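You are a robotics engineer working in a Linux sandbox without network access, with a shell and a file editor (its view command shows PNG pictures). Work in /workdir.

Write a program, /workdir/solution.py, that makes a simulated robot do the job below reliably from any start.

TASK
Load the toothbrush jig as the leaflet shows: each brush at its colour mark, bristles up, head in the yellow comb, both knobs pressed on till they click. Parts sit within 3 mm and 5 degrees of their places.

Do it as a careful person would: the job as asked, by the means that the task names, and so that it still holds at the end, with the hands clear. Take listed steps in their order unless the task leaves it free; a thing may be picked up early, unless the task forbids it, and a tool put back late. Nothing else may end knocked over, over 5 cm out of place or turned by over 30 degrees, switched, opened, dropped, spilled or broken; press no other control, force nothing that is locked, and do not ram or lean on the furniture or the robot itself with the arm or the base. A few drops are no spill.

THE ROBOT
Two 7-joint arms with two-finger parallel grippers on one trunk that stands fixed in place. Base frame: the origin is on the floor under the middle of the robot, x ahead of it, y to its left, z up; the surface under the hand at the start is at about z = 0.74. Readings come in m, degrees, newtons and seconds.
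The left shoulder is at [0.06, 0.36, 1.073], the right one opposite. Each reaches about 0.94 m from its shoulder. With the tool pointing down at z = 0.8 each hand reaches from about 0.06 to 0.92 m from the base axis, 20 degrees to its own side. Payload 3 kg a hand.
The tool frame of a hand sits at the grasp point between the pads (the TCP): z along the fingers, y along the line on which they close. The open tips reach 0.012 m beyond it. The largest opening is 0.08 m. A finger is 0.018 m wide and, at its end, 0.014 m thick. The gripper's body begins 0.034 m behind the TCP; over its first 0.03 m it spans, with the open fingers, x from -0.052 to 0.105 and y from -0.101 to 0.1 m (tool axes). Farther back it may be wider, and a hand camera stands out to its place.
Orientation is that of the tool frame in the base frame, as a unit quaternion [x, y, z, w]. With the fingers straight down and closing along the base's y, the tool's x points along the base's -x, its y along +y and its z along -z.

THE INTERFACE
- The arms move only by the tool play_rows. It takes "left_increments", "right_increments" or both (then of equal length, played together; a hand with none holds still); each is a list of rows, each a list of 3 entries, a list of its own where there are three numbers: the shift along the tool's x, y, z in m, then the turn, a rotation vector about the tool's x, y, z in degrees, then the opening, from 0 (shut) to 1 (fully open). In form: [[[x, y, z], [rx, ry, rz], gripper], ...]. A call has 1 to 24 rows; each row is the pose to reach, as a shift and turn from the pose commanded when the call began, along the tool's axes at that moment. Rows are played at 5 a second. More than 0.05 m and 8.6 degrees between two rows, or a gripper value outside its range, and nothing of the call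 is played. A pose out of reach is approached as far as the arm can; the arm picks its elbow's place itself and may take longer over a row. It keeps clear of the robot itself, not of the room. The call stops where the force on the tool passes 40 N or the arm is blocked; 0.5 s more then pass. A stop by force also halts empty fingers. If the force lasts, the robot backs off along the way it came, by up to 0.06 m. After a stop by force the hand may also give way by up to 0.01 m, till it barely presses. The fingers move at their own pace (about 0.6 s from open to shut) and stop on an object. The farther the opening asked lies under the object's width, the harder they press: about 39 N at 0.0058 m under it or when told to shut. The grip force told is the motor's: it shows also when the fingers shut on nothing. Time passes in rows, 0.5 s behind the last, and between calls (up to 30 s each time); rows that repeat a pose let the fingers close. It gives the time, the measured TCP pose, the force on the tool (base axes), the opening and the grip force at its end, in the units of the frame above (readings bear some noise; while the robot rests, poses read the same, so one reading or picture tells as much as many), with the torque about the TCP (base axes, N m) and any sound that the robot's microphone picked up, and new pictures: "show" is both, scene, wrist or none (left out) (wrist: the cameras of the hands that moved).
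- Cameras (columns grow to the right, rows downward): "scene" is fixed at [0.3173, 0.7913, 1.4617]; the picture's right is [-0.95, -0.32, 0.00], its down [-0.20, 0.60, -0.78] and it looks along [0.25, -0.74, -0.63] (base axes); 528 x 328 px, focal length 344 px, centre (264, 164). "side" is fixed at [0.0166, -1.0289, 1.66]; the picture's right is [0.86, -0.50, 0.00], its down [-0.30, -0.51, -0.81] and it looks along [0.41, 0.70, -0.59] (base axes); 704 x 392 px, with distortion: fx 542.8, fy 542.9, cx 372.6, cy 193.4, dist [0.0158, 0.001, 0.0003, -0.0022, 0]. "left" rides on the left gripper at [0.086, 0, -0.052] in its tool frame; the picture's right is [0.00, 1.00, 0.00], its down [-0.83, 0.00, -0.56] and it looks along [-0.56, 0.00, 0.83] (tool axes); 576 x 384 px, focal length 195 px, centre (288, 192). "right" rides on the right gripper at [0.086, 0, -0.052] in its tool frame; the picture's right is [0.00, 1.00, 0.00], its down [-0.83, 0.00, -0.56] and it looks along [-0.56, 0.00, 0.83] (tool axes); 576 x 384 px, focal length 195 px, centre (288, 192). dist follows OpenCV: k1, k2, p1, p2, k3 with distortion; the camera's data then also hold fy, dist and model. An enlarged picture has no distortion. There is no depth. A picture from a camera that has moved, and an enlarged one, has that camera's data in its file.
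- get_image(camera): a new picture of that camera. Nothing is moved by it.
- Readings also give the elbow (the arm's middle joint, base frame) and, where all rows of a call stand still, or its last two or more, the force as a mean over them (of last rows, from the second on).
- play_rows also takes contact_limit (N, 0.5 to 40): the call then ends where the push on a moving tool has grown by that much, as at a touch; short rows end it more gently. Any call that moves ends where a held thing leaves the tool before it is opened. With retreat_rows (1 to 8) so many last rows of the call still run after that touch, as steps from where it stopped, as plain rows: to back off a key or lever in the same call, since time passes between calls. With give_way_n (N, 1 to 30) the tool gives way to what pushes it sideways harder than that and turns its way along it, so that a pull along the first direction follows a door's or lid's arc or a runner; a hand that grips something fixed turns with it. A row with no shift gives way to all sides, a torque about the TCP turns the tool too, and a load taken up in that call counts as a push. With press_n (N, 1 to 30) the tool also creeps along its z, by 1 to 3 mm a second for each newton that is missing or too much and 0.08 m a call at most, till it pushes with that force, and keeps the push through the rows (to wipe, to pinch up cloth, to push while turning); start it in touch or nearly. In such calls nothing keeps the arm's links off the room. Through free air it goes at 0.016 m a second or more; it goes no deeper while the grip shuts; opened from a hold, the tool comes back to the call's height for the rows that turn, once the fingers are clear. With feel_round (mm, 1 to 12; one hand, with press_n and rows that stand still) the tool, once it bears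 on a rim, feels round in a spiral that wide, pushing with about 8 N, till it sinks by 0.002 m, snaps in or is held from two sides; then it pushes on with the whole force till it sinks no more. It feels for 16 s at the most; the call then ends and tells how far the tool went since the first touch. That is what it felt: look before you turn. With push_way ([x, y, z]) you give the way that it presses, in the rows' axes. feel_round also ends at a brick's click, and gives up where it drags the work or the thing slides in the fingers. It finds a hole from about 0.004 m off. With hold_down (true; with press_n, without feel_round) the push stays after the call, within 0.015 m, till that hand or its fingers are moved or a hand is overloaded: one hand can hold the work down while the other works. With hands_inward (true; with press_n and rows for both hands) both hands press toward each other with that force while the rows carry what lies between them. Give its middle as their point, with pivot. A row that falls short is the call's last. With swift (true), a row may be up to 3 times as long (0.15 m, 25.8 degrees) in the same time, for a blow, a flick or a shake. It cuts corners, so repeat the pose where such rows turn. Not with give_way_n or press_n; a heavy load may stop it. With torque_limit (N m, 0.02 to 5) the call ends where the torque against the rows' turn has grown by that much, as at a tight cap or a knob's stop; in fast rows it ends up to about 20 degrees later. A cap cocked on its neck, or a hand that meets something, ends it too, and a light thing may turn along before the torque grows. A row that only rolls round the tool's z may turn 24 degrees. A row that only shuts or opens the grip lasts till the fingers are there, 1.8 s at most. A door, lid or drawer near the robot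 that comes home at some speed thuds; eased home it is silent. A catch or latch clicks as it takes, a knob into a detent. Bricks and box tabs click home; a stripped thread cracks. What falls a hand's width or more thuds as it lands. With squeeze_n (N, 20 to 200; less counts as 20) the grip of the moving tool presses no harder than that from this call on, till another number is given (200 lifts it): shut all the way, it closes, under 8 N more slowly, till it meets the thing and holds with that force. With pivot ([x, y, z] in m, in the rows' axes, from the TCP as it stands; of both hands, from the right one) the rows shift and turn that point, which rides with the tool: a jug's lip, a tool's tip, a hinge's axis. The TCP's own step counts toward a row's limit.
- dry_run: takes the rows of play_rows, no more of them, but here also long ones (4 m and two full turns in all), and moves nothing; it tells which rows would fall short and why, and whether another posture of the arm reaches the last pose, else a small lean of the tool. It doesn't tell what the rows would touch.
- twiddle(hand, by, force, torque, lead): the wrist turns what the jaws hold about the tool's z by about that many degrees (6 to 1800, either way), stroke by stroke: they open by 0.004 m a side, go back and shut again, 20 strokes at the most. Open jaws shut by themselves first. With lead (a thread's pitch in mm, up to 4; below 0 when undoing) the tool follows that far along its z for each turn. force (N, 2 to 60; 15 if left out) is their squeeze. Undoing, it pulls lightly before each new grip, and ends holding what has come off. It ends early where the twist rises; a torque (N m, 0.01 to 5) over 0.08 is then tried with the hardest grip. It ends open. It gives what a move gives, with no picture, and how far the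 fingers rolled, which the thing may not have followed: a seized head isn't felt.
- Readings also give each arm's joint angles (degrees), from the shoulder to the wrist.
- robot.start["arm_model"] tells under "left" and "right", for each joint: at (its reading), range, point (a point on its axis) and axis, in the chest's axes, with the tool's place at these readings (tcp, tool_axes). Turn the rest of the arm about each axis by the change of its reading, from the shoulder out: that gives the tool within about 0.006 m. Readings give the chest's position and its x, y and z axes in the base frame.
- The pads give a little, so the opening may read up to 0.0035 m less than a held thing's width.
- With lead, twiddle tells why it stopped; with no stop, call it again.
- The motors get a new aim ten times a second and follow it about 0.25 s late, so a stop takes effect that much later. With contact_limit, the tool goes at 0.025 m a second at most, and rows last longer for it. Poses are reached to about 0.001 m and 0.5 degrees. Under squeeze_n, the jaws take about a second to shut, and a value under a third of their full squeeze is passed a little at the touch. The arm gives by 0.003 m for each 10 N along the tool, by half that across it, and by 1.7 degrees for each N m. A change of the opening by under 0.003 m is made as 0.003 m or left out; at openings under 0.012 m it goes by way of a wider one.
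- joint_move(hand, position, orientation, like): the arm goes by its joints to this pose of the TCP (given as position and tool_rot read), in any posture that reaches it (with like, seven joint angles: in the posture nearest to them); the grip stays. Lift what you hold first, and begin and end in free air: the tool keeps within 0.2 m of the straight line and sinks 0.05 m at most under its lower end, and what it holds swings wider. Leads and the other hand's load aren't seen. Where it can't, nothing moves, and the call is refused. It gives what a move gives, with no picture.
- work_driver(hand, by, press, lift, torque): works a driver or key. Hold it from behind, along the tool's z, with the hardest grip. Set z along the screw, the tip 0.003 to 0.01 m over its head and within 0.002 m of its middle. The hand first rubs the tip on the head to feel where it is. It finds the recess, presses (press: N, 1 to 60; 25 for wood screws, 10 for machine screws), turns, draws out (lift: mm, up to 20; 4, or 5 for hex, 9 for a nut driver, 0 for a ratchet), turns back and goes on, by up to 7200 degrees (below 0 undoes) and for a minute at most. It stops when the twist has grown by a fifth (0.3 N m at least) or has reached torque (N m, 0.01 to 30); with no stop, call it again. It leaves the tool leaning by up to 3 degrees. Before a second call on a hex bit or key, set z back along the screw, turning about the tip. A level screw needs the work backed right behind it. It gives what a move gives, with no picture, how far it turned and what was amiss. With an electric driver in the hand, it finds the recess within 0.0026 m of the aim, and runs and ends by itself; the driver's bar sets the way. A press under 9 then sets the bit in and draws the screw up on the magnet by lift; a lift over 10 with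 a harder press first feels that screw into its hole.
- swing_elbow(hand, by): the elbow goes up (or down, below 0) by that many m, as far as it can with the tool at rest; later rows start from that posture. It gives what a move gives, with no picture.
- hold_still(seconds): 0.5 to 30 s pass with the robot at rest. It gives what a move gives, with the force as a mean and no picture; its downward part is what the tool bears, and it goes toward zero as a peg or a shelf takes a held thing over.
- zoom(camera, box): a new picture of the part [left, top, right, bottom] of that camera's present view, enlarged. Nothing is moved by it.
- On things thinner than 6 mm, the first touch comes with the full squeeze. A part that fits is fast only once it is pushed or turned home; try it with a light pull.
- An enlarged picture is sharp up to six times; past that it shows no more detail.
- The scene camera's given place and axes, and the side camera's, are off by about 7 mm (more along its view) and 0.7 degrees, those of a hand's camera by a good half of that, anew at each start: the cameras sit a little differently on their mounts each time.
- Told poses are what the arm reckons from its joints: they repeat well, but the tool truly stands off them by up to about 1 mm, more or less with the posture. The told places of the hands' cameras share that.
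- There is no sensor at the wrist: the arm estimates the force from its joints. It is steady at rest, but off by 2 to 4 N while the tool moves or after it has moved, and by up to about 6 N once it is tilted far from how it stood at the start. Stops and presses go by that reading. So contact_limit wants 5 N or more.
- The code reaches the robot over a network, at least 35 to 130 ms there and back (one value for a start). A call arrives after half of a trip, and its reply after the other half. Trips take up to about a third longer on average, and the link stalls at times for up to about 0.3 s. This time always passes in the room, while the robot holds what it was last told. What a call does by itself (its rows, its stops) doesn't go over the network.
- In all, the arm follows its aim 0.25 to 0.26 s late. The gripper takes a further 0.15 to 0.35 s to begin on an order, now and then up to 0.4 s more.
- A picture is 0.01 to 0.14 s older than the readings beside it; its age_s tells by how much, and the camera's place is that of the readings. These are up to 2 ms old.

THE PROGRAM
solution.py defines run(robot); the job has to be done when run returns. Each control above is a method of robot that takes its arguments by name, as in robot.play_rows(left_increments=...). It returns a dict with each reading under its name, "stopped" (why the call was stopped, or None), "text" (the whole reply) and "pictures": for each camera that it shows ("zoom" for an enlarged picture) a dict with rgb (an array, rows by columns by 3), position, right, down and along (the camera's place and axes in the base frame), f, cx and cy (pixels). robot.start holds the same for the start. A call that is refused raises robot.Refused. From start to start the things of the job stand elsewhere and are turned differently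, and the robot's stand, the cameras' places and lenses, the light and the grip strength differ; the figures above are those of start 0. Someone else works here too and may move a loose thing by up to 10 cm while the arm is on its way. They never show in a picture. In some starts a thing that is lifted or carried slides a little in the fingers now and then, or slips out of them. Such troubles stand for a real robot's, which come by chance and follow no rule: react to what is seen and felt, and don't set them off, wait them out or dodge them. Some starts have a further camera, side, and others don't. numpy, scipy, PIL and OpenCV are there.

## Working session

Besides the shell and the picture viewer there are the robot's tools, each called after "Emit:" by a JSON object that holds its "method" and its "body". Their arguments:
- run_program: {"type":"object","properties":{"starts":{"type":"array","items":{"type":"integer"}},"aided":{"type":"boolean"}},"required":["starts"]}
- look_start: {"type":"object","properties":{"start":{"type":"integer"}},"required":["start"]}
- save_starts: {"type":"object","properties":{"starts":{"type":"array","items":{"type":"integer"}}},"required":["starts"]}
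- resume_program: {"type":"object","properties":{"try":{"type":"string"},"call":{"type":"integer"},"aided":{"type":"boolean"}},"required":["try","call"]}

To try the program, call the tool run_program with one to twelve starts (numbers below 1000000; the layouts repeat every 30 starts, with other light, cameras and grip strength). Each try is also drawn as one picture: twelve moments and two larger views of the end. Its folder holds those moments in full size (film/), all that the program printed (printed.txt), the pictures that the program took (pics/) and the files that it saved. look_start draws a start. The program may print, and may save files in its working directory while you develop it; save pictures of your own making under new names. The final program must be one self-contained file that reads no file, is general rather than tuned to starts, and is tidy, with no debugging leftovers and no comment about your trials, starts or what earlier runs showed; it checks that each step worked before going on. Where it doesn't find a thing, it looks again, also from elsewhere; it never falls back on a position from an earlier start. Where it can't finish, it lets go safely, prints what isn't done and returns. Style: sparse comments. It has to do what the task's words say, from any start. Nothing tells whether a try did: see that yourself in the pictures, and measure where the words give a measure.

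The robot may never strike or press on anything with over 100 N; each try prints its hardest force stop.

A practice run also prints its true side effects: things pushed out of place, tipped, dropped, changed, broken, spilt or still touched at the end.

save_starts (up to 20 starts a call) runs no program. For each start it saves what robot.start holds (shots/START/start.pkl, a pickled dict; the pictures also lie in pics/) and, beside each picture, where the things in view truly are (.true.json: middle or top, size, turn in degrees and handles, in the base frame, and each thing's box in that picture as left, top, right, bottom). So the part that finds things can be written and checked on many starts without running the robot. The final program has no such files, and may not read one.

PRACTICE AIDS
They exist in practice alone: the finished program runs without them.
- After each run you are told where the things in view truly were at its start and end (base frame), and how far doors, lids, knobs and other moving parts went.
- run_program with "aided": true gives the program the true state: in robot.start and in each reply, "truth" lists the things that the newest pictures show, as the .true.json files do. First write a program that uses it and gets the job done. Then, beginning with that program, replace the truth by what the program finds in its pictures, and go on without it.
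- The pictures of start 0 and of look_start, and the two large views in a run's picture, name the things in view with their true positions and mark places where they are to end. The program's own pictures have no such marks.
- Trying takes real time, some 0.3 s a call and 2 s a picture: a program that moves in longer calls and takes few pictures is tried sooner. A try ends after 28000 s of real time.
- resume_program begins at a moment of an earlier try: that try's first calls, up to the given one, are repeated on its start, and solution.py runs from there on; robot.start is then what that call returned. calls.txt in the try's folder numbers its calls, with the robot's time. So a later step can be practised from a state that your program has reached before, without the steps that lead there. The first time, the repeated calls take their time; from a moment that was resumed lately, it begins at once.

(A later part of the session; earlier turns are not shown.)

```bash
cd /workdir/dev; ls; wc -l p*.py; cat build.sh; cat final.py
```

```text
base0.py
bench0.py
bench1.py
bm.npy
bm.py
build.sh
cal0.npy
cal1.py
cal2.pkl
cal2.py
clean_v5.py
clean_v6.py
clean_v7.py
clean_v8.py
devlog.py
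ed.py
errs.py
final.py
gb.py
geo.py
gv.py
jy.pkl
lf.py
lf2.py
lf3.py
mg.py
mont.py
off.py
offc.py
offs.py
p1_geometry.py
p2_shapes.py
p3_vision.py
p4_hand.py
p5_plan.py
p6_job.py
rc.py
rl.py
rm.py
rq.py
rs.py
rt.py
sb.py
sm.sh
t1.py
t_a.py
t_b.py
t_comb.py
t_drop.py
t_fail.py
t_res.py
t_res2.py
t_roll.py
t_short.py
t_survey.py
t_tow.py
t_truth.py
t_turn.py
td.py
tj.py
tp.py
tq.py
tr.sh
v1
v2
v3
v4
v5
v6
v8
vf.py
vv.py
  116 p1_geometry.py
  144 p2_shapes.py
  488 p3_vision.py
  179 p4_hand.py
  259 p5_plan.py
  675 p6_job.py
 1861 total
#!/bin/bash
# build.sh [test.py] : development build with logging
cd /workdir/dev; cat p[0-9]*.py $1 devlog.py > ../solution.py; python3 -m py_compile ../solution.py
import ast,glob,re
src=''.join(open(f).read().rstrip('\n')+'\n\n\n' for f in sorted(glob.glob('p[0-9]*.py')))
L=src.split('\n'); drop=set()
for n in ast.walk(ast.parse(src)):
    if isinstance(n,(ast.Expr,ast.Assign)):
        t=ast.get_source_segment(src,n)
        if t.startswith(('note(','TAG[','EXTRA.')): drop|=set(range(n.lineno-1,n.end_lineno))
out='\n'.join(l for i,l in enumerate(L) if i not in drop).rstrip('\n')+'\n'
ast.parse(out); open('../solution.py','w').write(out)
words=re.findall(r'[A-Za-z_]\w*',out)
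import collections; c=collections.Counter(words)
names=set()
for n in ast.walk(ast.parse(out)):
    if isinstance(n,(ast.FunctionDef,ast.ClassDef)): names.add(n.name)
    if isinstance(n,ast.Name) and isinstance(n.ctx,ast.Store): names.add(n.id)
    if isinstance(n,ast.Attribute) and isinstance(n.ctx,ast.Store): names.add(n.attr)
    if isinstance(n,ast.arg): names.add(n.arg)
loads={n.id for n in ast.walk(ast.parse(out)) if isinstance(n,ast.Name) and isinstance(n.ctx,ast.Load)}|{n.attr for n in ast.walk(ast.parse(out)) if isinstance(n,ast.Attribute) and isinstance(n.ctx,ast.Load)}
print('never read:',sorted(names-loads))
for f in ast.walk(ast.parse(out)):
    if isinstance(f,ast.FunctionDef):
        st={n.id for n in ast.walk(f) if isinstance(n,ast.Name) and isinstance(n.ctx,ast.Store)}|{a.arg for a in f.args.args}
        ld={n.id for n in ast.walk(f) if isinstance(n,ast.Name) and isinstance(n.ctx,ast.Load)}
        if st-ld-{'_','self'}: print('unused local',f.name,st-ld-{'_'})
print(len(out.split('\n')),'lines; long:',[(i+1,len(l)) for i,l in enumerate(out.split('\n')) if len(l)>120])
print([w for w in ('note','show','TAG','EXTRA','open','pickle') if re.search(r'\b'+w+r'\b[(\[.]',out)])
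```

```bash
cd /workdir/dev; cat p6_job.py
```

```text
# ---------------------------------------------------------------- the job

HOVER = 55 * MM
SPREAD = 3.1 * MM  # the least by which the fingers open
SAG = 28 * MM  # room for a carried part to slide or swing in the fingers
TABLE_GUESS = 0.74


def in_place(seat, T):
    off = inv(seat) @ T
    return (np.abs(off[:3, 3]) < np.array((2.1, 2.1, 3.5)) * MM).all() and (np.abs(angles(off)) < 2).all()


class Cell:
    """The two hands and what they know of the table."""

    def __init__(self, robot):
        self.hands = left, right = Hand(robot, "left"), Hand(robot, "right")
        left.other, right.other = right, left
        self.jig, self.marks, self.fixed, self.parts = None, [], [], []
        self.doubts = []  # places where something unseen was felt
        self.duds = []  # places that were looked at in vain
        self.snags = collections.deque(maxlen=3)  # tool poses at which a grasp has failed
        self.unsure = []  # seated brushes that may have been knocked

    @property
    def table(self):
        return self.jig[2, 3] - PLATE

    def seated(self, *sorts):
        return [part for part in self.parts if part.seat is not None and part.kind.sort in sorts]

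    def loose(self, kind):
        return [part for part in self.parts if part.seat is None and part.kind.upright is kind]

    def propped(self, part):
        level_on_table = abs(part.T[2, 3] - self.table) < 2 * MM and abs(angles(part.T)[1]) < 1
        return not (level_on_table and part.kind in part.kind.upright.stances)

    def fallen(self, part):
        return part.kind is not part.kind.upright or self.propped(part)

    def things(self, *without):
        return [(part.T, part.kind.solid) for part in self.parts if part not in without]

    def room(self, *without):
        brushes = [part for part in self.seated("brush") if part not in without]
        return Room(self.table, self.fixed + self.doubts + self.things(*without, *brushes)
                    + [(part.T, SEATED_BRUSH) for part in brushes], self.snags)

    def rooms(self, part):
        """What is in the way of taking a part, and of seating it: the fingers fit between the brushes."""
        return self.room(part), self.room(part, *self.seated("brush"))

    def cover(self, *without):
        return Boxes([(self.jig, WALLS + POSTS)] + self.things(*without))

    # Moving about

    def park(self, hand):
        goal = tool_pose(0.62, 0.61 * hand.side, hand.shoulder[2] - 0.12)
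        if norm((hand.tool - goal)[:3, 3]) > 0.02:
            rise = hand.within_reach(raised(hand.tool, np.clip(goal[2, 3] - 0.05 - hand.tool[2, 3], 0, 0.12)))
            self.carry(hand, rise, goal)
            hand.unwind()

    def make_way(self, hand):
        """Parks the other hand, and this one too if its shoulder has wound itself up."""
        self.park(hand.other)
        if abs(hand.joints[0]) > 90:
            self.park(hand)

    def carry(self, hand, *goals, **options):
        arrived = hand.move(*goals, **options)
        hand.check_grip()
        if not arrived:
            raise Trouble(f"the {hand.name} hand was stopped on its way")

    def travel(self, hand, goal, gap=None):
        """Goes to a pose over whatever lies between, with the other hand out of the way."""
        self.make_way(hand)
        room, load = self.room(hand.part), hand.part and (hand.part.kind.boxes, inv(hand.hold))
        width = round(max(hand.gap, gap or 0), 3)
        ends = min(12 * MM, *(room.spare(T, width, load) - 0.5 * MM for T in (hand.tool, goal)))
        for height in self.table + np.array((0, 70, 85, 100, 120, 150, 200)) * MM:
            way = [raised(T, max(0.0, height - T[2, 3])) for T in (hand.tool, goal)]
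            passage = hand.path(way, 0.012)[len(hand.path(way[:1], 0.012)):]
            if all(room.spare(raised(T, -SAG if load else 0.0), width, load) > ends for T in passage):
                break
        self.carry(hand, *way, goal, gap=gap)
        hand.unwind()

    # Looking

    def find_jig(self):
        hand = self.hands[0]
        self.make_way(hand)
        for x, y in ((0.58, 0.08), (0.62, -0.05), (0.6, 0.25), (0.48, 0.05)):
            self.carry(hand, tool_pose(x, y, TABLE_GUESS + 0.26), gap=OPEN)
            view = hand.look()
            jig = spot_jig([view], TABLE_GUESS + PLATE)
            if jig is not None:
                sockets = [("not light", SOCKETS)]
                self.jig, agreement = fit([("light", PLATE_RIM)] + sockets, jig, [view], FLAT, None, (8, 4, 2))
                self.marks = read_marks([view], fit(sockets, self.jig, [view], SHIFTS, None, (4, 2))[0])
                note("jig", show(self.jig), agreement, self.marks)
                if agreement > 0.4:
                    return
        raise Lost("the jig was not found")

    def study(self, hand):
        """Calibrates a hand's camera on the jig."""
        s, (x, y, z), views = hand.side, self.jig[:3, 3], []
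        self.make_way(hand)
        for extra in (0.0, 0.03):
            for T, ends in ((tool_pose(x - 0.01, y + 0.05 * s, z + 0.15), (1, -1)),
                            (tool_pose(x - 0.05, y + 0.05 * s, z + 0.13, 60 * s), (s,)),
                            (tool_pose(x - 0.08, y + 0.10 * s, z + 0.12, 0, -25), (s,)),
                            (tool_pose(x - 0.05, y + 0.14 * s, z + 0.14, -45 * s, 20), (s,)),
                            (tool_pose(x + 0.05, y + 0.13 * s, z + 0.14, -90 * s), (s, -s))):
                self.carry(hand, hand.within_reach(raised(T, extra)), gap=OPEN)
                views += [hand.look(apply(self.jig, block((-125, 70), (60 * e, 185 * e), (0,)))) for e in ends]
            hand.jig, agreement = calibrate(hand, views, self.jig, jig_outline(self.marks))
            note(hand.name, show(hand.jig), agreement, show(hand.mount))
            if agreement > 0.7:
                hand.doubt = 1.5 * MM
                return views
        raise Lost(f"the {hand.name} camera could not be calibrated")

    def overview(self, hand, shift=0.0):
        """Views of a hand's side of the table."""
        s, (x, y, z), views = hand.side, self.jig[:3, 3] + (shift, shift * hand.side, shift), []
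        self.make_way(hand)
        for T in (tool_pose(x + 0.05, y + 0.13 * s, z + 0.14, -90 * s), tool_pose(x + 0.06, y + 0.28 * s, z + 0.25),
                  tool_pose(x - 0.11, y + 0.32 * s, z + 0.25), tool_pose(x - 0.24, y + 0.2 * s, z + 0.25, 0, 14)):
            T = hand.within_reach(T)
            self.carry(hand, hand.within_reach(raised(hand.tool, max(0.0, z + 0.13 - hand.tool[2, 3]))), T, gap=OPEN)
            views.append(hand.look())
        return views

    def missing(self, kind):
        return sum(wanted is kind for wanted, _ in self.steps()) - sum(part.kind.upright is kind for part in self.parts)

    def failures(self, line):
        return sum(norm((line - dud)[:2, 3]) < 0.03 for dud in self.duds)

    def take_stock(self, views, before):
        """Finds the loose parts; one that has moved since before may have tumbled, and gets a closer look."""
        self.parts = [part for part in self.parts if part.seat is not None]
        area = (0.6, self.jig[1, 3]), (0.44, 0.72)
        top, kinds = TopView(views, *area, self.cover()), (*COMBS.values(), BAR, *BRUSHES.values(), KNOB)
        for kind in filter(self.missing, kinds):
            self.parts += [Part(kind, T) for T in
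                           detect(top, kind, self.missing(kind), self.table, [(self.jig, JIG_SOLID)] + self.things())]
        for part in [part for part in self.parts if before and part.seat is None]:
            if not any(old.kind is part.kind and norm((old.T - part.T)[:3, 3]) < 4 * MM for old in before):
                self.parts.remove(part)
                if not self.examine(part.kind, part.line) and not self.failures(part.line):
                    self.parts.append(part)
        for kind in filter(self.missing, kinds):
            lines = [old.line for old in before if old.kind.upright is kind and old.seat is None
                     and self.fallen(old) and old.T[2, 3] < self.table + 42 * MM]
            lines += rummage(kind, self.single_out(kind, views), *area, self.table)
            for i in np.argsort([i + 4 * self.failures(line) for i, line in enumerate(lines)])[:3]:
                if self.missing(kind) and not self.examine(kind, lines[i]):
                    self.duds.append(lines[i])
        return not any(map(self.missing, kinds))

    def survey(self, views=None):
        before, self.doubts = self.parts, []
        views = views or [view for hand in self.hands for view in self.overview(hand)]
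        if not self.take_stock(views, before):
            more = [view for hand in self.hands[::-1] for view in self.overview(hand, 0.06)]
            self.take_stock(more + views, self.parts)

    def single_out(self, kind, views):
        alike = (kind.colour, "blue") if kind.colour == "white" else (kind.colour,)
        known = [(part.T, part.kind.solid) for part in self.parts if part.kind.colour in alike]
        for view in views:
            view.single_out(kind.colour, known + self.fixed[1:] + [(self.jig, WALLS + [mark(y, -1) for y in SLOTS])])
        return views

    def nearer_hand(self, T):
        left, right = self.hands
        return right if T[1, 3] < self.jig[1, 3] / 2 else left

    def look_from(self, hand, tool, points=None):
        tool = hand.within_reach(tool)
        while self.room().spare(tool, OPEN) < 10 * MM:
            tool = hand.within_reach(pose(-0.01, 0, 0.01) @ tool)
        self.travel(hand, tool, OPEN)
        return hand.look(points)

    def examine(self, kind, line, looks=2):
        """Looks from all round at what lies along a line, and notes it if it is a part of this kind."""
        hand, reach = self.nearer_hand(line), kind.half / MM + 25
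        points = apply(line, block((-reach, reach), (-30, 30), (-20, 30)))
        height = self.table + 0.1 + 0.4 * kind.half
        tools = [tool_pose(*line[:2, 3], height, angles(line)[0] + yaw) for yaw in (0, 90, 180, 270)]
        tools = sorted((T for T in tools if hand.spare_turn(T) > 16), key=lambda T: hand.split(T)[3])
        views = [self.look_from(hand, T, points) for T in tools]
        line = trace(kind, line, self.single_out(kind, views))
        note("trace", show(line))
        stance, T, agreement = recognise(kind, line, views, hand.jig[2, 3] - PLATE, self.cover())
        if 0.3 < agreement < 0.56 and looks > 1:
            return self.examine(kind, Part(stance, T).line, looks - 1)
        known = [part for part in self.parts if part.kind.upright is kind]
        if agreement < 0.56 or any(norm((part.T - T)[:3, 3]) < 10 * MM for part in known):
            return False
        if kind is KNOB:
            stance, T = self.find_bore(hand, stance, T)
        note("examine", kind.name, show(stance.stance)[3:], agreement, show(T))
        self.parts.append(Part(stance, T, examined=True))
        return True

    def find_bore(self, hand, stance, T):
        """Looks at one end of a knob from close by; gives the way in which it lies, and its pose."""
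        yaw = 0
        if stance is LYING_KNOB:
            T = min(T, T @ pose(yaw=180), key=lambda S: abs(wrap(angles(S)[0] - hand.bearing(S) + 45 * hand.side)))
            yaw = angles(T)[0]
        points = apply(T, block((-20, 20), (-20, 20), (0, 20)))
        view = self.look_from(hand, tool_pose(*T[:2, 3], T[2, 3] + 0.07, yaw), points)
        T, _ = fit(stance.outline, T, [view], ROUND, None, (3, 1.5))
        if stance is LYING_KNOB and not hollow(T @ stance.stance, view):
            return stance, T @ pose(yaw=180)
        if stance is KNOB and hollow(raised(T, KNOB.top), view):
            return UPTURNED_KNOB, T
        return stance, T

    def seek(self, part):
        """Looks for a part round the place where it is expected."""
        self.parts.remove(part)
        kind, (x, y) = part.kind.upright, part.T[:2, 3]
        view = self.look_from(self.nearer_hand(part.T), tool_pose(x - 0.03, y, self.table + 0.22))
        lines = rummage(kind, self.single_out(kind, [view]), (x, y), (kind.half + 0.1,) * 2, self.table)
        if not any(self.examine(kind, line) for line in lines[:2]):
            raise Trouble(f"the {kind.name} is not where it should be")

    def prepare(self):
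        self.find_jig()
        close, views = [], []
        for hand in self.hands:
            close += self.study(hand)
            self.marks = read_marks(close, hand.jig)
            note(self.marks)
            views += self.overview(hand)
        self.jig = self.hands[0].jig.copy()
        self.jig[:3, 3] = np.mean([hand.jig[:3, 3] for hand in self.hands], 0)
        self.fixed = [(self.jig, JIG_SOLID)]
        leaflet = spot_leaflet(views, self.jig)
        if leaflet is None:
            leaflet = spot_leaflet(views + self.overview(self.hands[1], 0.06), self.jig)
        if leaflet is not None:
            self.fixed.append((leaflet @ LEAFLET_LEAN, LEAFLET))
        with contextlib.suppress(Trouble):
            self.survey(views)

    def sight(self, hand, part, tool, gap):
        """Goes over a loose part and measures it from close by; the bar is also seen from over a hole."""
        views, over = [], raised(tool, HOVER)
        if part.kind is BAR:
            way = part.T[:3, 0] * np.sign(part.T[:3, 0] @ tool[:3, 0])
            for T in (pose(*way * shift) @ over for shift in (0.11, 0.08, -0.13, -0.09)):
                if not views and self.room().approach(hand, T, gap) >= 0:
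                    self.travel(hand, T, gap)
                    views.append(hand.look(apply(part.T, BAR.corners)))
        self.travel(hand, over, gap)
        views.append(hand.look(apply(part.T, part.kind.corners)))
        if not self.propped(part):
            part.T[2, 3] = hand.jig[2, 3] - PLATE
        freedom = ROUND if part.kind.sort == "knob" else FLAT
        T, agreement = fit(part.kind.outline, part.T, views, freedom, self.cover(part), (10, 5, 2.5, 1.2))
        note("sight", part.kind.name, round(agreement, 2), show(T), show(inv(part.T) @ T))
        if agreement < (0.45 if part.examined else 0.6):
            self.parts.remove(part)
            self.duds.append(part.line)
            raise Trouble(f"the {part.kind.name} is not where it was")
        part.T = T

    def gauge(self, hand, least=0.0, helper=None):
        """Measures how the part sits in the hand, as far as the cameras can tell; gives the hand's view."""
        kind, T = hand.part.kind, hand.tool @ inv(hand.hold)
        views = [hand.look()]
        if helper:
            views.append(helper.look())
            views[1].own += views[0].own
        if kind.sort != "knob":
            S, agreement = fit_held(kind, T, views)
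            note("gauge", kind.name, round(agreement, 2), show(inv(T) @ S))
            if agreement < least:
                raise Trouble(f"the {kind.name} sits badly in the fingers")
            if agreement > 0.4:
                T, hand.hold = S, inv(S) @ hand.tool
< truncated lines 295-363 >
...nd.gap < part.kind.width + 5 * MM:
            self.snags.append(goal)
            raise Trouble(f"the fingers {'met something beside' if blocked else 'missed'} the {part.kind.name}")
        x, _, z = apply(inv(goal), hand.tool[:3, 3])
        hand.part, hand.hold = part, hold @ pose(x, 0, z)
        self.carry(hand, raised(hand.tool, 0.04), stride=0.015)

    def lower(self, hand, T, height):
        """Lowers the held part from this height until it touches; gives how far it stays above T."""
        self.carry(hand, raised(T @ hand.hold, height), stride=0.015)
        hand.touch(raised(T @ hand.hold, -1.5 * MM))
        return hand.height(T)

    def wiggle(self, hand, seat, along, across):
        """Feels for the seat along a small rectangle, with a light push."""
        loop = [(1, -1), (1, -1 / 3), (1, 1 / 3), (1, 1), (-1, 1), (-1, 1 / 3), (-1, -1 / 3), (-1, -1)]
        hand.press(4, [seat[:3, :3] @ (x * along * MM, y * across * MM, 0) for x, y in loop * 2 + [(0, 0)] * 3])
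        return hand.height(seat)

    def release(self, hand, T, spread=10 * MM):
        hand.part.T, hand.part = T, None
        hand.grip(hand.gap + spread)
        self.carry(hand, raised(hand.tool, 0.04), stride=0.012)
        self.carry(hand, raised(hand.tool, HOVER - 0.04), gap=0.045)

    def put_down(self, hand, T):
        self.gauge(hand)
        self.travel(hand, raised(T @ hand.hold, 0.04))
        self.gauge(hand)
        if self.lower(hand, T, 14 * MM) > (7 + 4 * len(self.doubts)) * MM:
            self.doubts.append((T, hand.part.kind.solid))
            raise Trouble(f"something lies under the {hand.part.kind.name}")
        self.release(hand, T)

    def drag(self, hand, part, tool, shift):
        local = inv(part.T) @ tool
        self.sight(hand, part, tool, 0.04)
        tool = part.T @ local
        self.carry(hand, raised(tool, 8 * MM), gap=0.0)
        hand.touch(raised(tool, -4 * MM))
        hand.press(5, [(0, 0, 0)] * 3 + list(np.linspace((0, 0, 0), shift, int(norm(shift) / (6 * MM)) + 2)))
        self.carry(hand, raised(hand.tool, HOVER), gap=0.05)
        part.T = pose(*shift * 0.9) @ part.T
        self.seek(part)

    def hand_over(self, part, giver, first, give, taker, second):
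        """One hand takes the part across its sides from the other, and lays it down."""
        righted = part.kind.righted
        across = part.kind.stance @ inv(righted.stance) @ second.hold
        self.pick(giver, part, first)
        self.carry(giver, giver.within_reach(raised(giver.tool, give[2, 3] - giver.tool[2, 3])), give)
        self.carry(taker, give @ inv(giver.hold) @ across @ pose(z=-0.1), gap=0.06)
        self.gauge(giver, 0.4, taker)
        take = giver.tool @ inv(giver.hold) @ across
        self.carry(taker, take @ pose(z=-0.08), gap=righted.width + 0.022)
        self.carry(taker, take @ pose(z=-0.035), stride=0.02)
        if not taker.touch(take, 8):
            taker.grip(0.0)
        if not 0.4 * righted.width < taker.gap < righted.width + 8 * MM:
            taker.move(take, gap=0.04)
            taker.move(take @ pose(z=-0.12))
            raise Trouble(f"the {taker.name} hand did not get the {righted.name}")
        giver.grip(giver.gap + 0.02)
        giver.part, taker.part, taker.hold, part.kind = None, part, second.hold, righted
        self.carry(giver, giver.tool @ pose(z=-0.12), stride=0.02)
        self.lay_aside(taker)
        self.seek(part)

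    def lay_aside(self, hand):
        part = hand.part
        seat = self.jig @ next(local for kind, local in self.open_steps() if kind is part.kind.upright)
        part.T = hand.tool @ inv(hand.hold)
        stop = plan_stop(self.hands, *self.rooms(part), part, seat, hand, hand.hold)
        if stop is None:
            raise Lost(f"there is no room to lay the {part.kind.name} down")
        self.put_down(hand, stop)

    def tilt(self, part, hand, grasp, hold, stop):
        """Sets a knob down so far tipped over that it settles on its next face."""
        self.pick(hand, part, grasp)
        hand.hold = hold
        self.put_down(hand, stop)
        self.seek(part)

    def insert(self, hand, local):
        """Lowers the held part into its seat and lets go; tells whether it went in."""
        kind, back = hand.part.kind, (hand.jig @ local @ hand.hold)[:3, 0]
        if kind is KNOB:
            seat = self.aim(hand, local, 24 * MM, (0, 0, 0.04))
            if self.lower(hand, seat, 18 * MM) > 7 * MM:
                hand.press(8, feel_round=4)
            home = hand.height(seat) < 7 * MM
        elif kind is BAR:
            seat = self.aim(hand, local, 36 * MM, back * 0.11 + (0, 0, 0.025))
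            home = self.lower(hand, seat, 29 * MM) < 5 * MM
            for along in (0.7, 2, 3.2):
                home = home or self.wiggle(hand, seat, along, 2) < 5 * MM
        elif kind.sort == "comb":
            seat = self.aim(hand, local, 16 * MM, back * 0.09 + hand.jig[:3, :3] @ (-0.8 * local[0, 3], 0, 0.052))
            height = self.lower(hand, seat, 11 * MM)
            for size in (1.3, 1.8, 2.5):
                if height > 1.2 * MM:
                    height = self.wiggle(hand, seat, size, 1.5 * size)
            home = height < 2.2 * MM
        else:
            seat = self.aim(hand, local, 22 * MM)
            home = self.lower(hand, seat, 13 * MM) < 2.5 * MM
        if home:
            if kind.sort in ("brush", "bar"):
                hand.ease()
            self.release(hand, seat, SPREAD if kind.sort == "brush" else 8 * MM)
        else:
            self.carry(hand, raised(hand.tool, 0.025), stride=0.012)
        return home

    def click(self, hand, knob, clicks):
        """Presses a knob on with the shut fingertips."""
        yaw = hand.split(hand.tool)[3]
        top = tool_pose(*apply(knob.T, (0, 0, KNOB.top + 12 * MM)), yaw)
        self.carry(hand, raised(top, 0.03), gap=0.0)
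        self.carry(hand, raised(top, 7 * MM), stride=0.012)
        hand.touch(raised(top, -2 * MM))
        for force in (18, 25, 30):
            if hand.clicks == clicks:
                hand.press(force)
        self.carry(hand, raised(top, 0.02), stride=0.01)
        self.carry(hand, raised(top, 0.04), gap=0.045)
        if hand.clicks == clicks:
            raise Trouble("the knob did not click")

    def fit_in(self, hand, part, local):
        """Seats the held part, and takes it up again while it lies askew."""
        clicks = hand.clicks
        for again in range(3):
            if again:
                self.take_back(part)
            if not (self.insert(hand, local) or self.insert(hand, local)):
                raise Trouble(f"the {part.kind.name} did not go in")
            part.placer, part.hold = hand, hand.hold
            if part.kind is KNOB:
                self.click(hand, part, clicks)
            self.suspect_neighbours(part)
            if part.kind is KNOB or (self.check_ends if part.kind.sort == "comb" else self.check)(part):
                part.seat, self.duds = local, []
                self.snags.clear()
                return
        raise Trouble(f"the {part.kind.name} stays askew in its seat")

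    def take_back(self, part):
        hand, hold, gap = part.placer, part.hold, part.kind.width + 4 * MM
        if part.kind.sort == "brush":
            grasp, _, _ = plan_neck(hand, self.rooms(part)[1], part.kind, part.T, 0)
            hold, gap = grasp.hold, grasp.gap
        self.travel(hand, raised(part.T @ hold, 0.04), gap)
        self.take(hand, part, hold, hold, gap)

    def roll_back(self, part, T, roll):
        """Turns a brush at T in its seat, and comes back to look at it."""
        hand, yaw, turn = part.placer, 0 if part.hold[0, 0] < 0 else 180, np.clip(1.4 * roll, -16, 16)
        grasp, first, last = plan_neck(hand, self.rooms(part)[1], part.kind, T, yaw, turn)
        note("roll", part.kind.name, round(float(roll), 1), show(inv(T) @ first @ DOWN), show(inv(T) @ last @ DOWN))
        self.suspect_neighbours(part)
        self.carry(hand, first @ pose(z=-0.05), first @ pose(z=-0.02), gap=grasp.gap)
        hand.touch(first, 7)
        if hand.is_at(first, 2):
            hand.grip(0.0)
            self.carry(hand, raised(last, 0.3 * MM))
            hand.grip(hand.gap + SPREAD)
        self.carry(hand, hand.tool @ pose(z=-0.045), stride=0.012)
        self.carry(hand, raised(part.T @ part.hold, HOVER), gap=0.045)

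    def suspect_neighbours(self, part):
        self.unsure += [other for other in self.seated("brush")
                        if other not in self.unsure and norm((other.T - part.T)[:3, 3]) < 40 * MM]

    def inspect(self):
        """Looks at the seated parts again, and sets right the brushes that have been knocked."""
        for comb in self.seated("comb"):
            self.travel(comb.placer, raised(comb.T @ comb.hold, HOVER), 0.045)
            if not self.check_ends(comb):
                raise Trouble(f"the {comb.kind.name} has left its sockets")
        self.unsure = sorted(self.seated("brush"), key=lambda part: part.placer.name)
        for _ in range(30):
            if not self.unsure:
                return
            part = self.unsure.pop(0)
            local = part.seat
            self.travel(part.placer, raised(part.T @ part.hold, HOVER), 0.045)
            if not self.check(part):
                self.take_back(part)
                self.fit_in(part.placer, part, local)
        raise Trouble("the brushes do not stay in their seats")

    def unload(self):
        """Takes a brush out again, to get at a comb."""
        part = self.seated("brush")[-1]
        part.seat = None
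        self.take_back(part)
        self.lay_aside(part.placer)

    def advance(self, kind, seat):
        """Seats a part of this kind, or rights one, or brings one to where it can be taken."""
        parts = self.loose(kind)
        parts.sort(key=lambda part: norm((part.T - seat)[:3, 3]) if kind is KNOB else -part.T[1, 3])
        if not parts:
            raise Trouble(f"no {kind.name} is in sight")
        fallen = [part for part in parts if self.fallen(part)]
        for part in fallen:
            plan = not self.propped(part) and plan_righting(self.hands, *self.rooms(part), part, seat)
            if plan:
                note("tilt" if kind is KNOB else "handover", kind.name)
                (self.tilt if kind is KNOB else self.hand_over)(part, *plan)
                return
        for part in [] if fallen else parts:
            plan = plan_direct(self.hands, *self.rooms(part), part, seat)
            if plan:
                _, hand, grasp, target = plan
                note("direct", part.kind.name, hand.name, grasp.along, grasp.pitch, grasp.roll, grasp.gap)
                self.pick(hand, part, grasp)
                self.fit_in(hand, part, inv(self.jig) @ target)
                return
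        for part in fallen or parts:
            plan = plan_relay(self.hands, *self.rooms(part), part, seat)
            if plan:
                hand, grasp, stop = plan
                note("relay", part.kind.name, hand.name, grasp.along, grasp.pitch, grasp.roll, grasp.skew, grasp.gap, show(stop))
                self.pick(hand, part, grasp)
                self.put_down(hand, stop)
                if fallen or grasp.skew:
                    self.seek(part)
                return
        for part in fallen or parts:
            plan = plan_drag(self.hands, self.room(part), part)
            if plan:
                hand, tool, shift = plan
                note("drag", part.kind.name, hand.name, show(tool), shift)
                self.drag(hand, part, tool, shift)
                return
        self.snags.clear()
        raise Trouble(f"no {kind.name} is within reach")

    def free(self, hand):
        """Lays down what a hand holds, or takes the empty hand off the work."""
        if hand.part:
            hand.move(raised(hand.tool, 0.04), stride=0.015)
            hand.check_grip()
            self.lay_aside(hand)
        elif hand.tool[2, 3] < TABLE_GUESS + 0.1:
            hand.grip(hand.gap + 4 * MM)
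            hand.move(raised(hand.tool, HOVER), stride=0.015)

    def clear(self):
        for hand in sorted(self.hands, key=lambda hand: hand.part is not None):
            self.free(hand)

    def steps(self):
        yield from ((COMBS[colour], pose(COMB_X[colour] * MM, yaw=90)) for colour in COMBS)
        yield from ((BRUSHES[colour], pose(0, y * MM, COMB_FLOOR * MM)) for colour, y in zip(self.marks, SLOTS))
        yield BAR, pose(POST_X * MM, 0, SHOULDER * MM, 90)
        yield from ((KNOB, pose(POST_X * MM, y * MM, SHOULDER * MM + BAR.top)) for y in (POST_Y, -POST_Y))

    def open_steps(self):
        seats = [part.seat[:3, 3] for part in self.parts if part.seat is not None]
        return [(kind, local) for kind, local in self.steps() if all(norm(seat - local[:3, 3]) > MM for seat in seats)]

    def work(self):
        troubles, surveyed, inspected, tries = 0, 0, None, collections.Counter()
        while steps := self.open_steps():
            tries[len(steps)] += 1 + (surveyed < troubles)
            TAG[0] = steps[0][0].name
            if tries[len(steps)] > 24:
                raise Lost(f"the {steps[0][0].name} could not be seated")
            try:
                if surveyed < troubles:
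                    self.clear()
                    self.survey()
                    surveyed = troubles
                fallen = [(kind, local) for kind, local in steps if any(map(self.fallen, self.loose(kind)))]
                kind, local = min(fallen, key=lambda step: step[0].sort == "comb", default=steps[0])
                if kind.sort == "comb" and self.seated("brush"):
                    self.unload()
                    continue
                if not fallen and kind is not KNOB and inspected != (troubles, kind is BAR):
                    self.inspect()
                    inspected = troubles, kind is BAR
                self.advance(kind, self.jig @ local)
            except Trouble as trouble:
                print(f"Looking again: {trouble}.")
                troubles += 1

    def leave(self):
        """Sets down whatever a hand still holds and parks both."""
        for hand in self.hands:
            with contextlib.suppress(Trouble, Lost, hand.robot.Refused):
                self.free(hand)
            with contextlib.suppress(Trouble, hand.robot.Refused):
                if hand.part:
                    hand.touch(raised(hand.tool, self.table - hand.tool[2, 3]))
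                    self.release(hand, hand.tool @ inv(hand.hold))
                self.park(hand)


def run(robot):
    cell = Cell(robot)
    try:
        cell.prepare()
        EXTRA.update({h.name: (h.jig, h.mount) for h in cell.hands})
        cell.work()
        print("The jig is loaded.")
    except Exception as reason:
        left = ", ".join(kind.name for kind, _ in cell.open_steps()) if cell.parts else "all parts"
        print(f"Giving up: {reason}. Not loaded: {left}.")
    cell.leave()
```

```bash
cd /workdir/dev; sed -n 290,368p p6_job.py
```

```text
            note("gauge", kind.name, round(agreement, 2), show(inv(T) @ S))
            if agreement < least:
                raise Trouble(f"the {kind.name} sits badly in the fingers")
            if agreement > 0.4:
                T, hand.hold = S, inv(S) @ hand.tool
        views[0].own.append((T, kind.solid))
        return views[0]

    def aim(self, hand, local, height, offset=None):
        """Measures the jig and the held part from this posture; gives the part's seat."""
        views = []
        if offset is not None:
            self.travel(hand, hand.within_reach(pose(*offset) @ raised(hand.jig @ local @ hand.hold, height)))
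            views.append(self.gauge(hand))
        self.travel(hand, raised(hand.jig @ local @ hand.hold, height))
        views.append(self.gauge(hand, 0.5))
        if hand.hold[2, 2] > -np.cos(np.radians(36)):
            raise Trouble(f"the {hand.part.kind.name} has swung round in the fingers")
        combs = self.seated("comb") if hand.part.kind.sort == "brush" else []
        outline = jig_outline(self.marks) + [(shade, [apply(comb.seat, piece) for piece in pieces])
                                             for comb in combs for shade, pieces in comb.kind.outline[:1]]
        freedom = FLAT if offset is None else SHIFTS
        jig, agreement = fit(outline, hand.jig, views, freedom, self.cover(hand.part, *combs), (2.5, 1.2))
        note("aim", round(agreement, 2), show(inv(hand.jig) @ jig))
        return (jig if agreement > 0.5 else hand.jig) @ local

    def check_ends(self, comb):
        """Whether both ends of a comb have sunk into their sockets, as seen along it and from in front."""
        hand, (x, y, z) = comb.placer, comb.T[:3, 3]
        views = [hand.look(apply(comb.T, comb.kind.corners))]
        self.travel(hand, hand.within_reach(tool_pose(x - 0.06, y, z + 0.09, 0, -10)), OPEN)
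        views += [hand.look(apply(comb.T, block((30 * s, 160 * s), (-12, 12), (0, 34)))) for s in (1, -1)]
        T, agreement = fit(comb.kind.outline, comb.T, views, UPRIGHT, self.cover(comb), (8, 4, 2, 1.2))
        ends = apply(inv(comb.T) @ T, [(comb.kind.half * s, 0, 0) for s in (1, -1)])[:, 2]
        note("ends", comb.kind.name, round(agreement, 2), show(inv(comb.T) @ T), np.round(ends / MM, 1))
        if agreement > 0.55 and np.ptp(ends) < 3 * MM and norm((T - comb.T)[:3, 3]) < 4.5 * MM:
            return True
        comb.seat = None
        if agreement <= 0.55:
            raise Trouble(f"the {comb.kind.name} does not lie as it was put")
        comb.T = T
        return False

    def check(self, part):
        """Whether a part lies in its seat, as the hand that put it there sees it. A rolled brush is turned back."""
        seat, part.seat = part.seat, None
        for leeway in (3.3, 4.5, 5.5, 6.5):
            T, agreement, roll = fit_seated(part.kind, part.T, part.placer.look(apply(part.T, part.kind.corners)))
            note("check", part.kind.name, round(agreement, 2), show(inv(part.T) @ T)[:5] + [round(float(roll), 1)])
            if agreement < 0.55:
                break
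            if not in_place(part.T, T):
                part.T = T
                return False
            if abs(roll) < leeway:
                part.seat = seat
                return True
            if leeway < 6:
                self.roll_back(part, T, roll)
        raise Trouble(f"the {part.kind.name} does not lie as it was put")

    # Handling

    def pick(self, hand, part, grasp):
        self.sight(hand, part, part.T @ grasp.approach, grasp.gap + 0.02)
        self.take(hand, part, grasp.approach, grasp.hold, grasp.gap)

    def take(self, hand, part, approach, hold, gap):
        goal = part.T @ approach
        self.carry(hand, raised(goal, part.kind.top + 4 * MM), gap=gap)
        blocked = hand.touch(goal, 7) and hand.tool[2, 3] > goal[2, 3] + 2.5 * MM
        if not blocked:
            hand.grip(0.0)
        if blocked or not 0.4 * part.kind.width < hand.gap < part.kind.width + 5 * MM:
            self.snags.append(goal)
            raise Trouble(f"the fingers {'met something beside' if blocked else 'missed'} the {part.kind.name}")
        x, _, z = apply(inv(goal), hand.tool[:3, 3])
        hand.part, hand.hold = part, hold @ pose(x, 0, z)
        self.carry(hand, raised(hand.tool, 0.04), stride=0.015)
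```

```bash
cd /workdir/dev; cat p4_hand.py; cat t_comb.py; cat t_res2.py; cat devlog.py
```

```text
# ---------------------------------------------------------------- hands

DOWN = np.diag([-1.0, 1.0, -1.0, 1.0])
OPEN = 0.08
WRIST, WRIST_ASIDE, FOLDED, STRETCHED = 0.207, 0.088, 0.235, 0.712


def tool_pose(x, y, z, yaw=0.0, pitch=0.0, roll=0.0):
    """At yaw 0 the fingers point down and close along y, with the camera on the robot's side."""
    return pose(x, y, z, yaw, pitch, roll) @ DOWN


def camera_pose(picture):
    u, _, vt = np.linalg.svd(np.column_stack([picture[k] for k in ("right", "down", "along")]))
    T = pose(*picture["position"])
    T[:3, :3] = u @ vt
    return T


class Hand:
    """An arm with its gripper and camera. While it holds a part, hold is the tool's pose in the part's frame."""

    def __init__(self, robot, name):
        self.robot, self.name, self.side = robot, name, 1 if name == "left" else -1
        chest, axes = np.array(robot.start["chest position"]), np.array(robot.start["chest axes"])
        self.shoulder = chest + robot.start["arm_model"][name]["point"][0] @ axes
        self.mount, self.doubt = np.eye(4), 7 * MM
        self.other, self.jig, self.part, self.hold, self.clicks = None, None, None, None, 0
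        self.read(robot.start)
        self.opening = self.gap
        first = robot.start["pictures"][name]
        self.camera = inv(self.tool) @ camera_pose(first)
        self.f, self.centre = first["f"], np.array([first["cx"], first["cy"]])
        self.size = np.array(first["rgb"].shape[1::-1])
        rgb = first["rgb"][:250].reshape(-1, 3) + 1.0
        self.gains = np.median(rgb.mean(1, keepdims=True) / rgb, 0).astype(np.float32)

    def read(self, reply):
        self.tool = pose(*reply[self.name + "_position"])
        self.tool[:3, :3] = Rotation.from_quat(reply[self.name + "_tool_rot"]).as_matrix()
        self.gap, self.joints = reply[self.name + "_finger_gap"], reply[self.name + "_joint angles"]
        heard = reply["text"].partition("heard")[2]
        self.clicks += "snap" in heard or "click" in heard

    def split(self, T):
        """A pose as position, yaw and lean; the yaw is the one that the wrist can turn to."""
        axis = np.cross([0, 0, -1], T[:3, 2])
        lean = axis / max(norm(axis), 1e-9) * np.arccos(np.clip(-T[2, 2], -1, 1))
        yaw = angles(twist(np.r_[0, 0, 0, -lean]) @ T @ DOWN)[0]
        return np.r_[T[:3, 3], wrap(yaw, self.bearing(T) - 45 * self.side), np.degrees(lean)]

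    @staticmethod
    def join(v):
        return twist(np.r_[v[:3], np.radians(v[4:])]) @ tool_pose(0, 0, 0, v[3])

    def bearing(self, T):
        x, y, _ = apply(T, (0, 0, -WRIST)) - self.shoulder
        return np.degrees(np.arctan2(y, x))

    def span(self, T):
        """The distance from the shoulder to the wrist."""
        v = apply(T, (0, 0, -WRIST)) - self.shoulder
        along = v @ T[:3, 2]
        return np.hypot(along, norm(v - along * T[:3, 2]) - WRIST_ASIDE)

    def spare_reach(self, T):
        span = self.span(T)
        return min(STRETCHED - span, span - FOLDED)

    def spare_turn(self, T):
        return 164 - abs(self.split(T)[3] - self.bearing(T) + 45 * self.side)

    def reaches(self, T):
        return self.spare_reach(T) > 0 and self.spare_turn(T) > 14

    def is_at(self, T, slack=1.0):
        off = inv(T) @ self.tool
        turn = np.degrees(Rotation.from_matrix(off[:3, :3]).magnitude())
        return norm(off[:3, 3]) < 1.5 * MM * slack and turn < 1.3 * slack

    def within_reach(self, T):
        """The pose, shifted along the arm as far as needed."""
        T = T.copy()
        while self.spare_reach(T) < 0.008:
            T[:2, 3] += (self.shoulder - T[:3, 3])[:2] * np.copysign(0.01, self.span(T) - 0.5)
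        return T

    def play(self, steps, gap=None, **options):
        """Plays poses given relative to the present one; gives why it was stopped, if it was."""
        self.opening = self.opening if gap is None else gap
        rows = [[step[:3, 3].tolist(), Rotation.from_matrix(step[:3, :3]).as_rotvec(degrees=True).tolist(),
                 float(np.clip(self.opening / OPEN, 0, 1))] for step in steps]
        reply = self.robot.play_rows(**{self.name + "_increments": rows}, **options)
        self.read(reply)
        return reply["stopped"]

    def path(self, targets, stride):
        points, poses = [self.split(T) for T in (self.tool, *targets)], []
            turn = abs(b[3] - a[3]) + norm(b[4:] - a[4:])
            n = int(max(norm(b[:3] - a[:3]) / stride, turn / 7.5)) + 1
            poses += [self.join(a + (b - a) * k / n) for k in range(1, n + 1)]
        return poses

    def glide(self, targets, stride, **options):
        poses = self.path(targets, stride)
        for chunk in np.array_split(np.array(poses + poses[-1:]), len(poses) // 22 + 1):
            if self.play([inv(self.tool) @ T for T in chunk], **options):
                return False
        return True

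    def move(self, *targets, gap=None, stride=0.04):
        """Goes through the poses in free air; tells whether it arrived."""
        self.opening = self.opening if gap is None else gap
        return self.glide(targets, stride) and (
            self.is_at(targets[-1]) or self.glide(targets[-1:], stride) and self.is_at(targets[-1], 3))

    def touch(self, target, force=5):
        """Goes slowly to the pose; tells whether it met something."""
        return not self.glide([target], 0.04, contact_limit=force)

    def press(self, force, shifts=((0, 0, 0),) * 6, **options):
        """Pushes down with a force while it goes through shifts in the base frame."""
        axes = self.tool[:3, :3].T
        self.play([pose(*axes @ shift) for shift in shifts], press_n=force, push_way=(-axes[:, 2]).tolist(), **options)

    def ease(self):
        """Takes the push off the tool where it stands, so that it does not sink when the fingers open."""
        here = self.tool
        self.play([inv(here) @ raised(here, 2.5 * MM)])
        self.move(here)

    def grip(self, gap):
        self.play([pose()], gap)

    def check_grip(self):
        if self.part and self.gap < 4 * MM:
            part, self.part = self.part, None
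            part.T = self.tool @ inv(self.hold)
            raise Trouble(f"the {part.kind.name} slipped out of the fingers")

    def height(self, T):
        """How far the held part is above a pose."""
        self.check_grip()
        note("off", show(inv(T) @ self.tool @ inv(self.hold)))
        return (inv(T) @ self.tool @ inv(self.hold))[2, 3]

    def unwind(self):
        """Brings an elbow that has drifted sideways back over the arm."""
        q, bearing = self.joints, self.bearing(self.tool)
        high = self.tool[2, 3] > self.shoulder[2] - 0.17
        if 30 < abs(q[2]) < (180 if high else 65) and self.tool[2, 2] < -0.9:
            like = [-self.side * bearing, q[1] * np.cos(np.radians(q[2])), 0, q[3], 0, 45,
                    self.side * (self.split(self.tool)[3] - bearing)]
            note("unwind", self.name, q)
            with contextlib.suppress(self.robot.Refused):
                self.read(self.robot.joint_move(hand=self.name, position=self.tool[:3, 3].tolist(), like=like,
                                                orientation=Rotation.from_matrix(self.tool[:3, :3]).as_quat().tolist()))

    def look(self, points=None):
        """A picture, enlarged round the points if there are any."""
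        if points is not None:
            frame = self.tool @ self.camera @ self.mount
            p = apply(inv(frame), points)
            pixels = np.clip(self.centre + self.f * p[:, :2] / np.maximum(p[:, 2:], 0.01), 0, self.size)
            half = self.size / 2 * np.clip(((np.ptp(pixels, axis=0) + 12) / self.size).max(), 1 / 6, 1)
            middle = np.clip((pixels.min(0) + pixels.max(0)) / 2, half, self.size - half)
            if half[0] < 0.42 * self.size[0]:
                box = np.round(np.r_[middle - half, middle + half]).astype(int).tolist()
                return self.view(self.robot.zoom(camera=self.name, box=box)["pictures"]["zoom"])
        return self.view(self.robot.get_image(camera=self.name)["pictures"][self.name])

    def view(self, picture):
        # A picture's axes are told more finely than the tool's.
        self.tool = self.tool.copy()
        self.tool[:3, :3] = camera_pose(picture)[:3, :3] @ self.camera[:3, :3].T
        return View(picture, self)




_insert = Cell.insert
COUNT = collections.Counter()
def forced_insert(self, hand, local):
    kind = hand.part.kind
    COUNT[kind.name] += 1
    if kind.sort != 'comb' or COUNT[kind.name] > 2: return _insert(self, hand, local)
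    rng = np.random.default_rng(int(abs(self.jig[1, 3]) * 1e6) + sum(COUNT.values()))
    back = (hand.jig @ local @ hand.hold)[:3, 0]
    seat = self.aim(hand, local, 16 * MM, back * 0.09 + hand.jig[:3, :3] @ (-0.8 * local[0, 3], 0, 0.052))
    s, e = rng.choice([-1, 1], 2)
    off = pose(2.2 * MM * s) if rng.random() < 0.6 else pose(-0.15 * e) @ pose(yaw=0.45 * s) @ pose(0.15 * e)
    note('forced', show(off))
    self.lower(hand, seat @ off, 11 * MM)
    hand.press(4)
    hand.height(seat)
    self.release(hand, seat, 8 * MM)
    return True
Cell.insert = forced_insert
_ends = Cell.check_ends
def told_ends(self, comb):
    r = _ends(self, comb)
    t = comb.placer.robot.get_image(camera='scene').get('truth', [])
    print('ENDS', r, TRACE[-1][8:], [(x['centre'], x['foot_top_z'], x.get('tilt')) for x in t if 'comb' in x['name'] and ('neck' in x['name']) == (comb.kind.colour == 'yellow')])
    return r
Cell.check_ends = told_ends
_steps = Cell.open_steps
Cell.open_steps = lambda self: [s for s in _steps(self) if s[0].sort == 'comb']


class Resumed:
    def __init__(self, robot):
        self._r = robot
        a, b = robot.get_image(camera='left'), robot.get_image(camera='right')
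        self.start = {'arm_model': {'left': {'point': [[0.06, 0.36, 0.0]]}, 'right': {'point': [[0.06, -0.36, 0.0]]}}, 'chest position': [0, 0, 1.073], 'chest axes': np.eye(3).tolist(), **robot.start, **b}
        self.start['pictures'] = {**a['pictures'], **b['pictures']}
    def __getattr__(self, name): return getattr(self._r, name)
_run1 = run
def run(robot): _run1(Resumed(robot))
_survey = Cell.survey
N = [0]
def few(self, views=None):
    N[0] += 1
    if N[0] == 1:
        for n, (kind, local) in enumerate(list(self.steps())[:SEATED]):
            if n in SKIP: continue
            part = Part(kind, self.jig @ local); part.seat = local; self.parts.append(part)
            part.placer = self.hands[0 if local[1, 3] >= 0 else 1]
            part.hold = [g for g in grasps(kind) if g.yaw == (0 if kind.sort == 'brush' else 180)][0].hold
    return _survey(self, views)
Cell.survey = few
_marks = read_marks
def read_marks(views, jig): return ['green', 'green', 'pink', 'white', 'white', 'white', 'white', 'pink', 'orange', 'orange']
SEATED, SKIP = 10, ()


# ---- development only
import pickle, time
VIEWS = []
_view_init = View.__init__
def _logged(self, picture, hand):
    _view_init(self, picture, hand)
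    ok, jpg = cv2.imencode('.png', picture['rgb'])
    VIEWS.append(dict(arm=hand.name, tool=self.tool, gap=self.gap, mount=hand.mount.copy(), camera=hand.camera, gains=hand.gains, t=hand.reply.get('time_s'),
                      pic={k: v for k, v in picture.items() if k != 'rgb'}, png=jpg, tag=TAG[0]))
    self.index = len(VIEWS) - 1; self.t = hand.reply.get('time_s')
TAG = ['']
View.__init__ = _logged
_read = Hand.read
TRACE = []
def _read2(self, reply):
    _read(self, reply); self.reply = reply; self.force = np.array(reply[self.name + "_force"])
    extra = [l for l in reply['text'].split('\n') if not l.startswith(('time_s', 'left_', 'right_', 'chest', 'left joints', 'right joints'))]
    if not reply.get('pictures') or not TRACE: TRACE.append(f"{reply['time_s']:.1f} {self.name[0]} {np.round(self.tool[:3,3]*1000,1).tolist()} {np.round(self.split(self.tool)[3:6],1).tolist()} gap {self.gap*1000:.1f} grip {reply[self.name+'_grip_force']} F {self.force.tolist()} M {reply[self.name+'_moment']} q {[round(q) for q in reply[self.name+'_joint angles']]} v{len(VIEWS)} {' | '.join(extra)}")
Hand.read = _read2
_print = print
def print(*a):
    s = ' '.join(str(x) for x in a); TRACE.append('## ' + s); _print(s)
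def note(*a):
    TRACE.append('#  ' + ' '.join(str(np.round(x, 4).tolist()) if isinstance(x, (np.ndarray, np.floating)) else str(x) for x in a))
def show(T):
    return np.round(np.r_[T[:3, 3] * 1000, angles(T)], 2).tolist()
EXTRA = {}
_run = run
def run(robot):
    t0 = time.time()
    try:
        _run(robot)
    finally:
        _print('real', round(time.time() - t0), 'cpu', round(time.process_time()))
        pickle.dump((VIEWS, EXTRA), open('views.pkl', 'wb'))
        open('trace.txt', 'w').write('\n'.join(TRACE))
FITS = []
_fit = fit
def fit(outline, T, views, freedom=FLAT, obstacles=None, reaches=(5, 2.5, 1.2)):
    S, a = _fit(outline, T, views, freedom, obstacles, reaches)
    kind = [k.name + (str(n) if n else '') for b in [*BRUSHES.values(), *COMBS.values(), BAR, KNOB] for n, k in enumerate(b.stances) if k.outline is outline]
    FITS.append(dict(kind=kind[0] if kind else 'jig', T=T.copy(), S=S.copy(), a=a, views=[v.index for v in views], freedom=freedom, outline=None if kind else outline, own=[list(v.own) for v in views], t=views[-1].t,
                     obstacles=None if obstacles is None else vars(obstacles), reaches=reaches))
    return S, a
EXTRA['fits'] = FITS
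```

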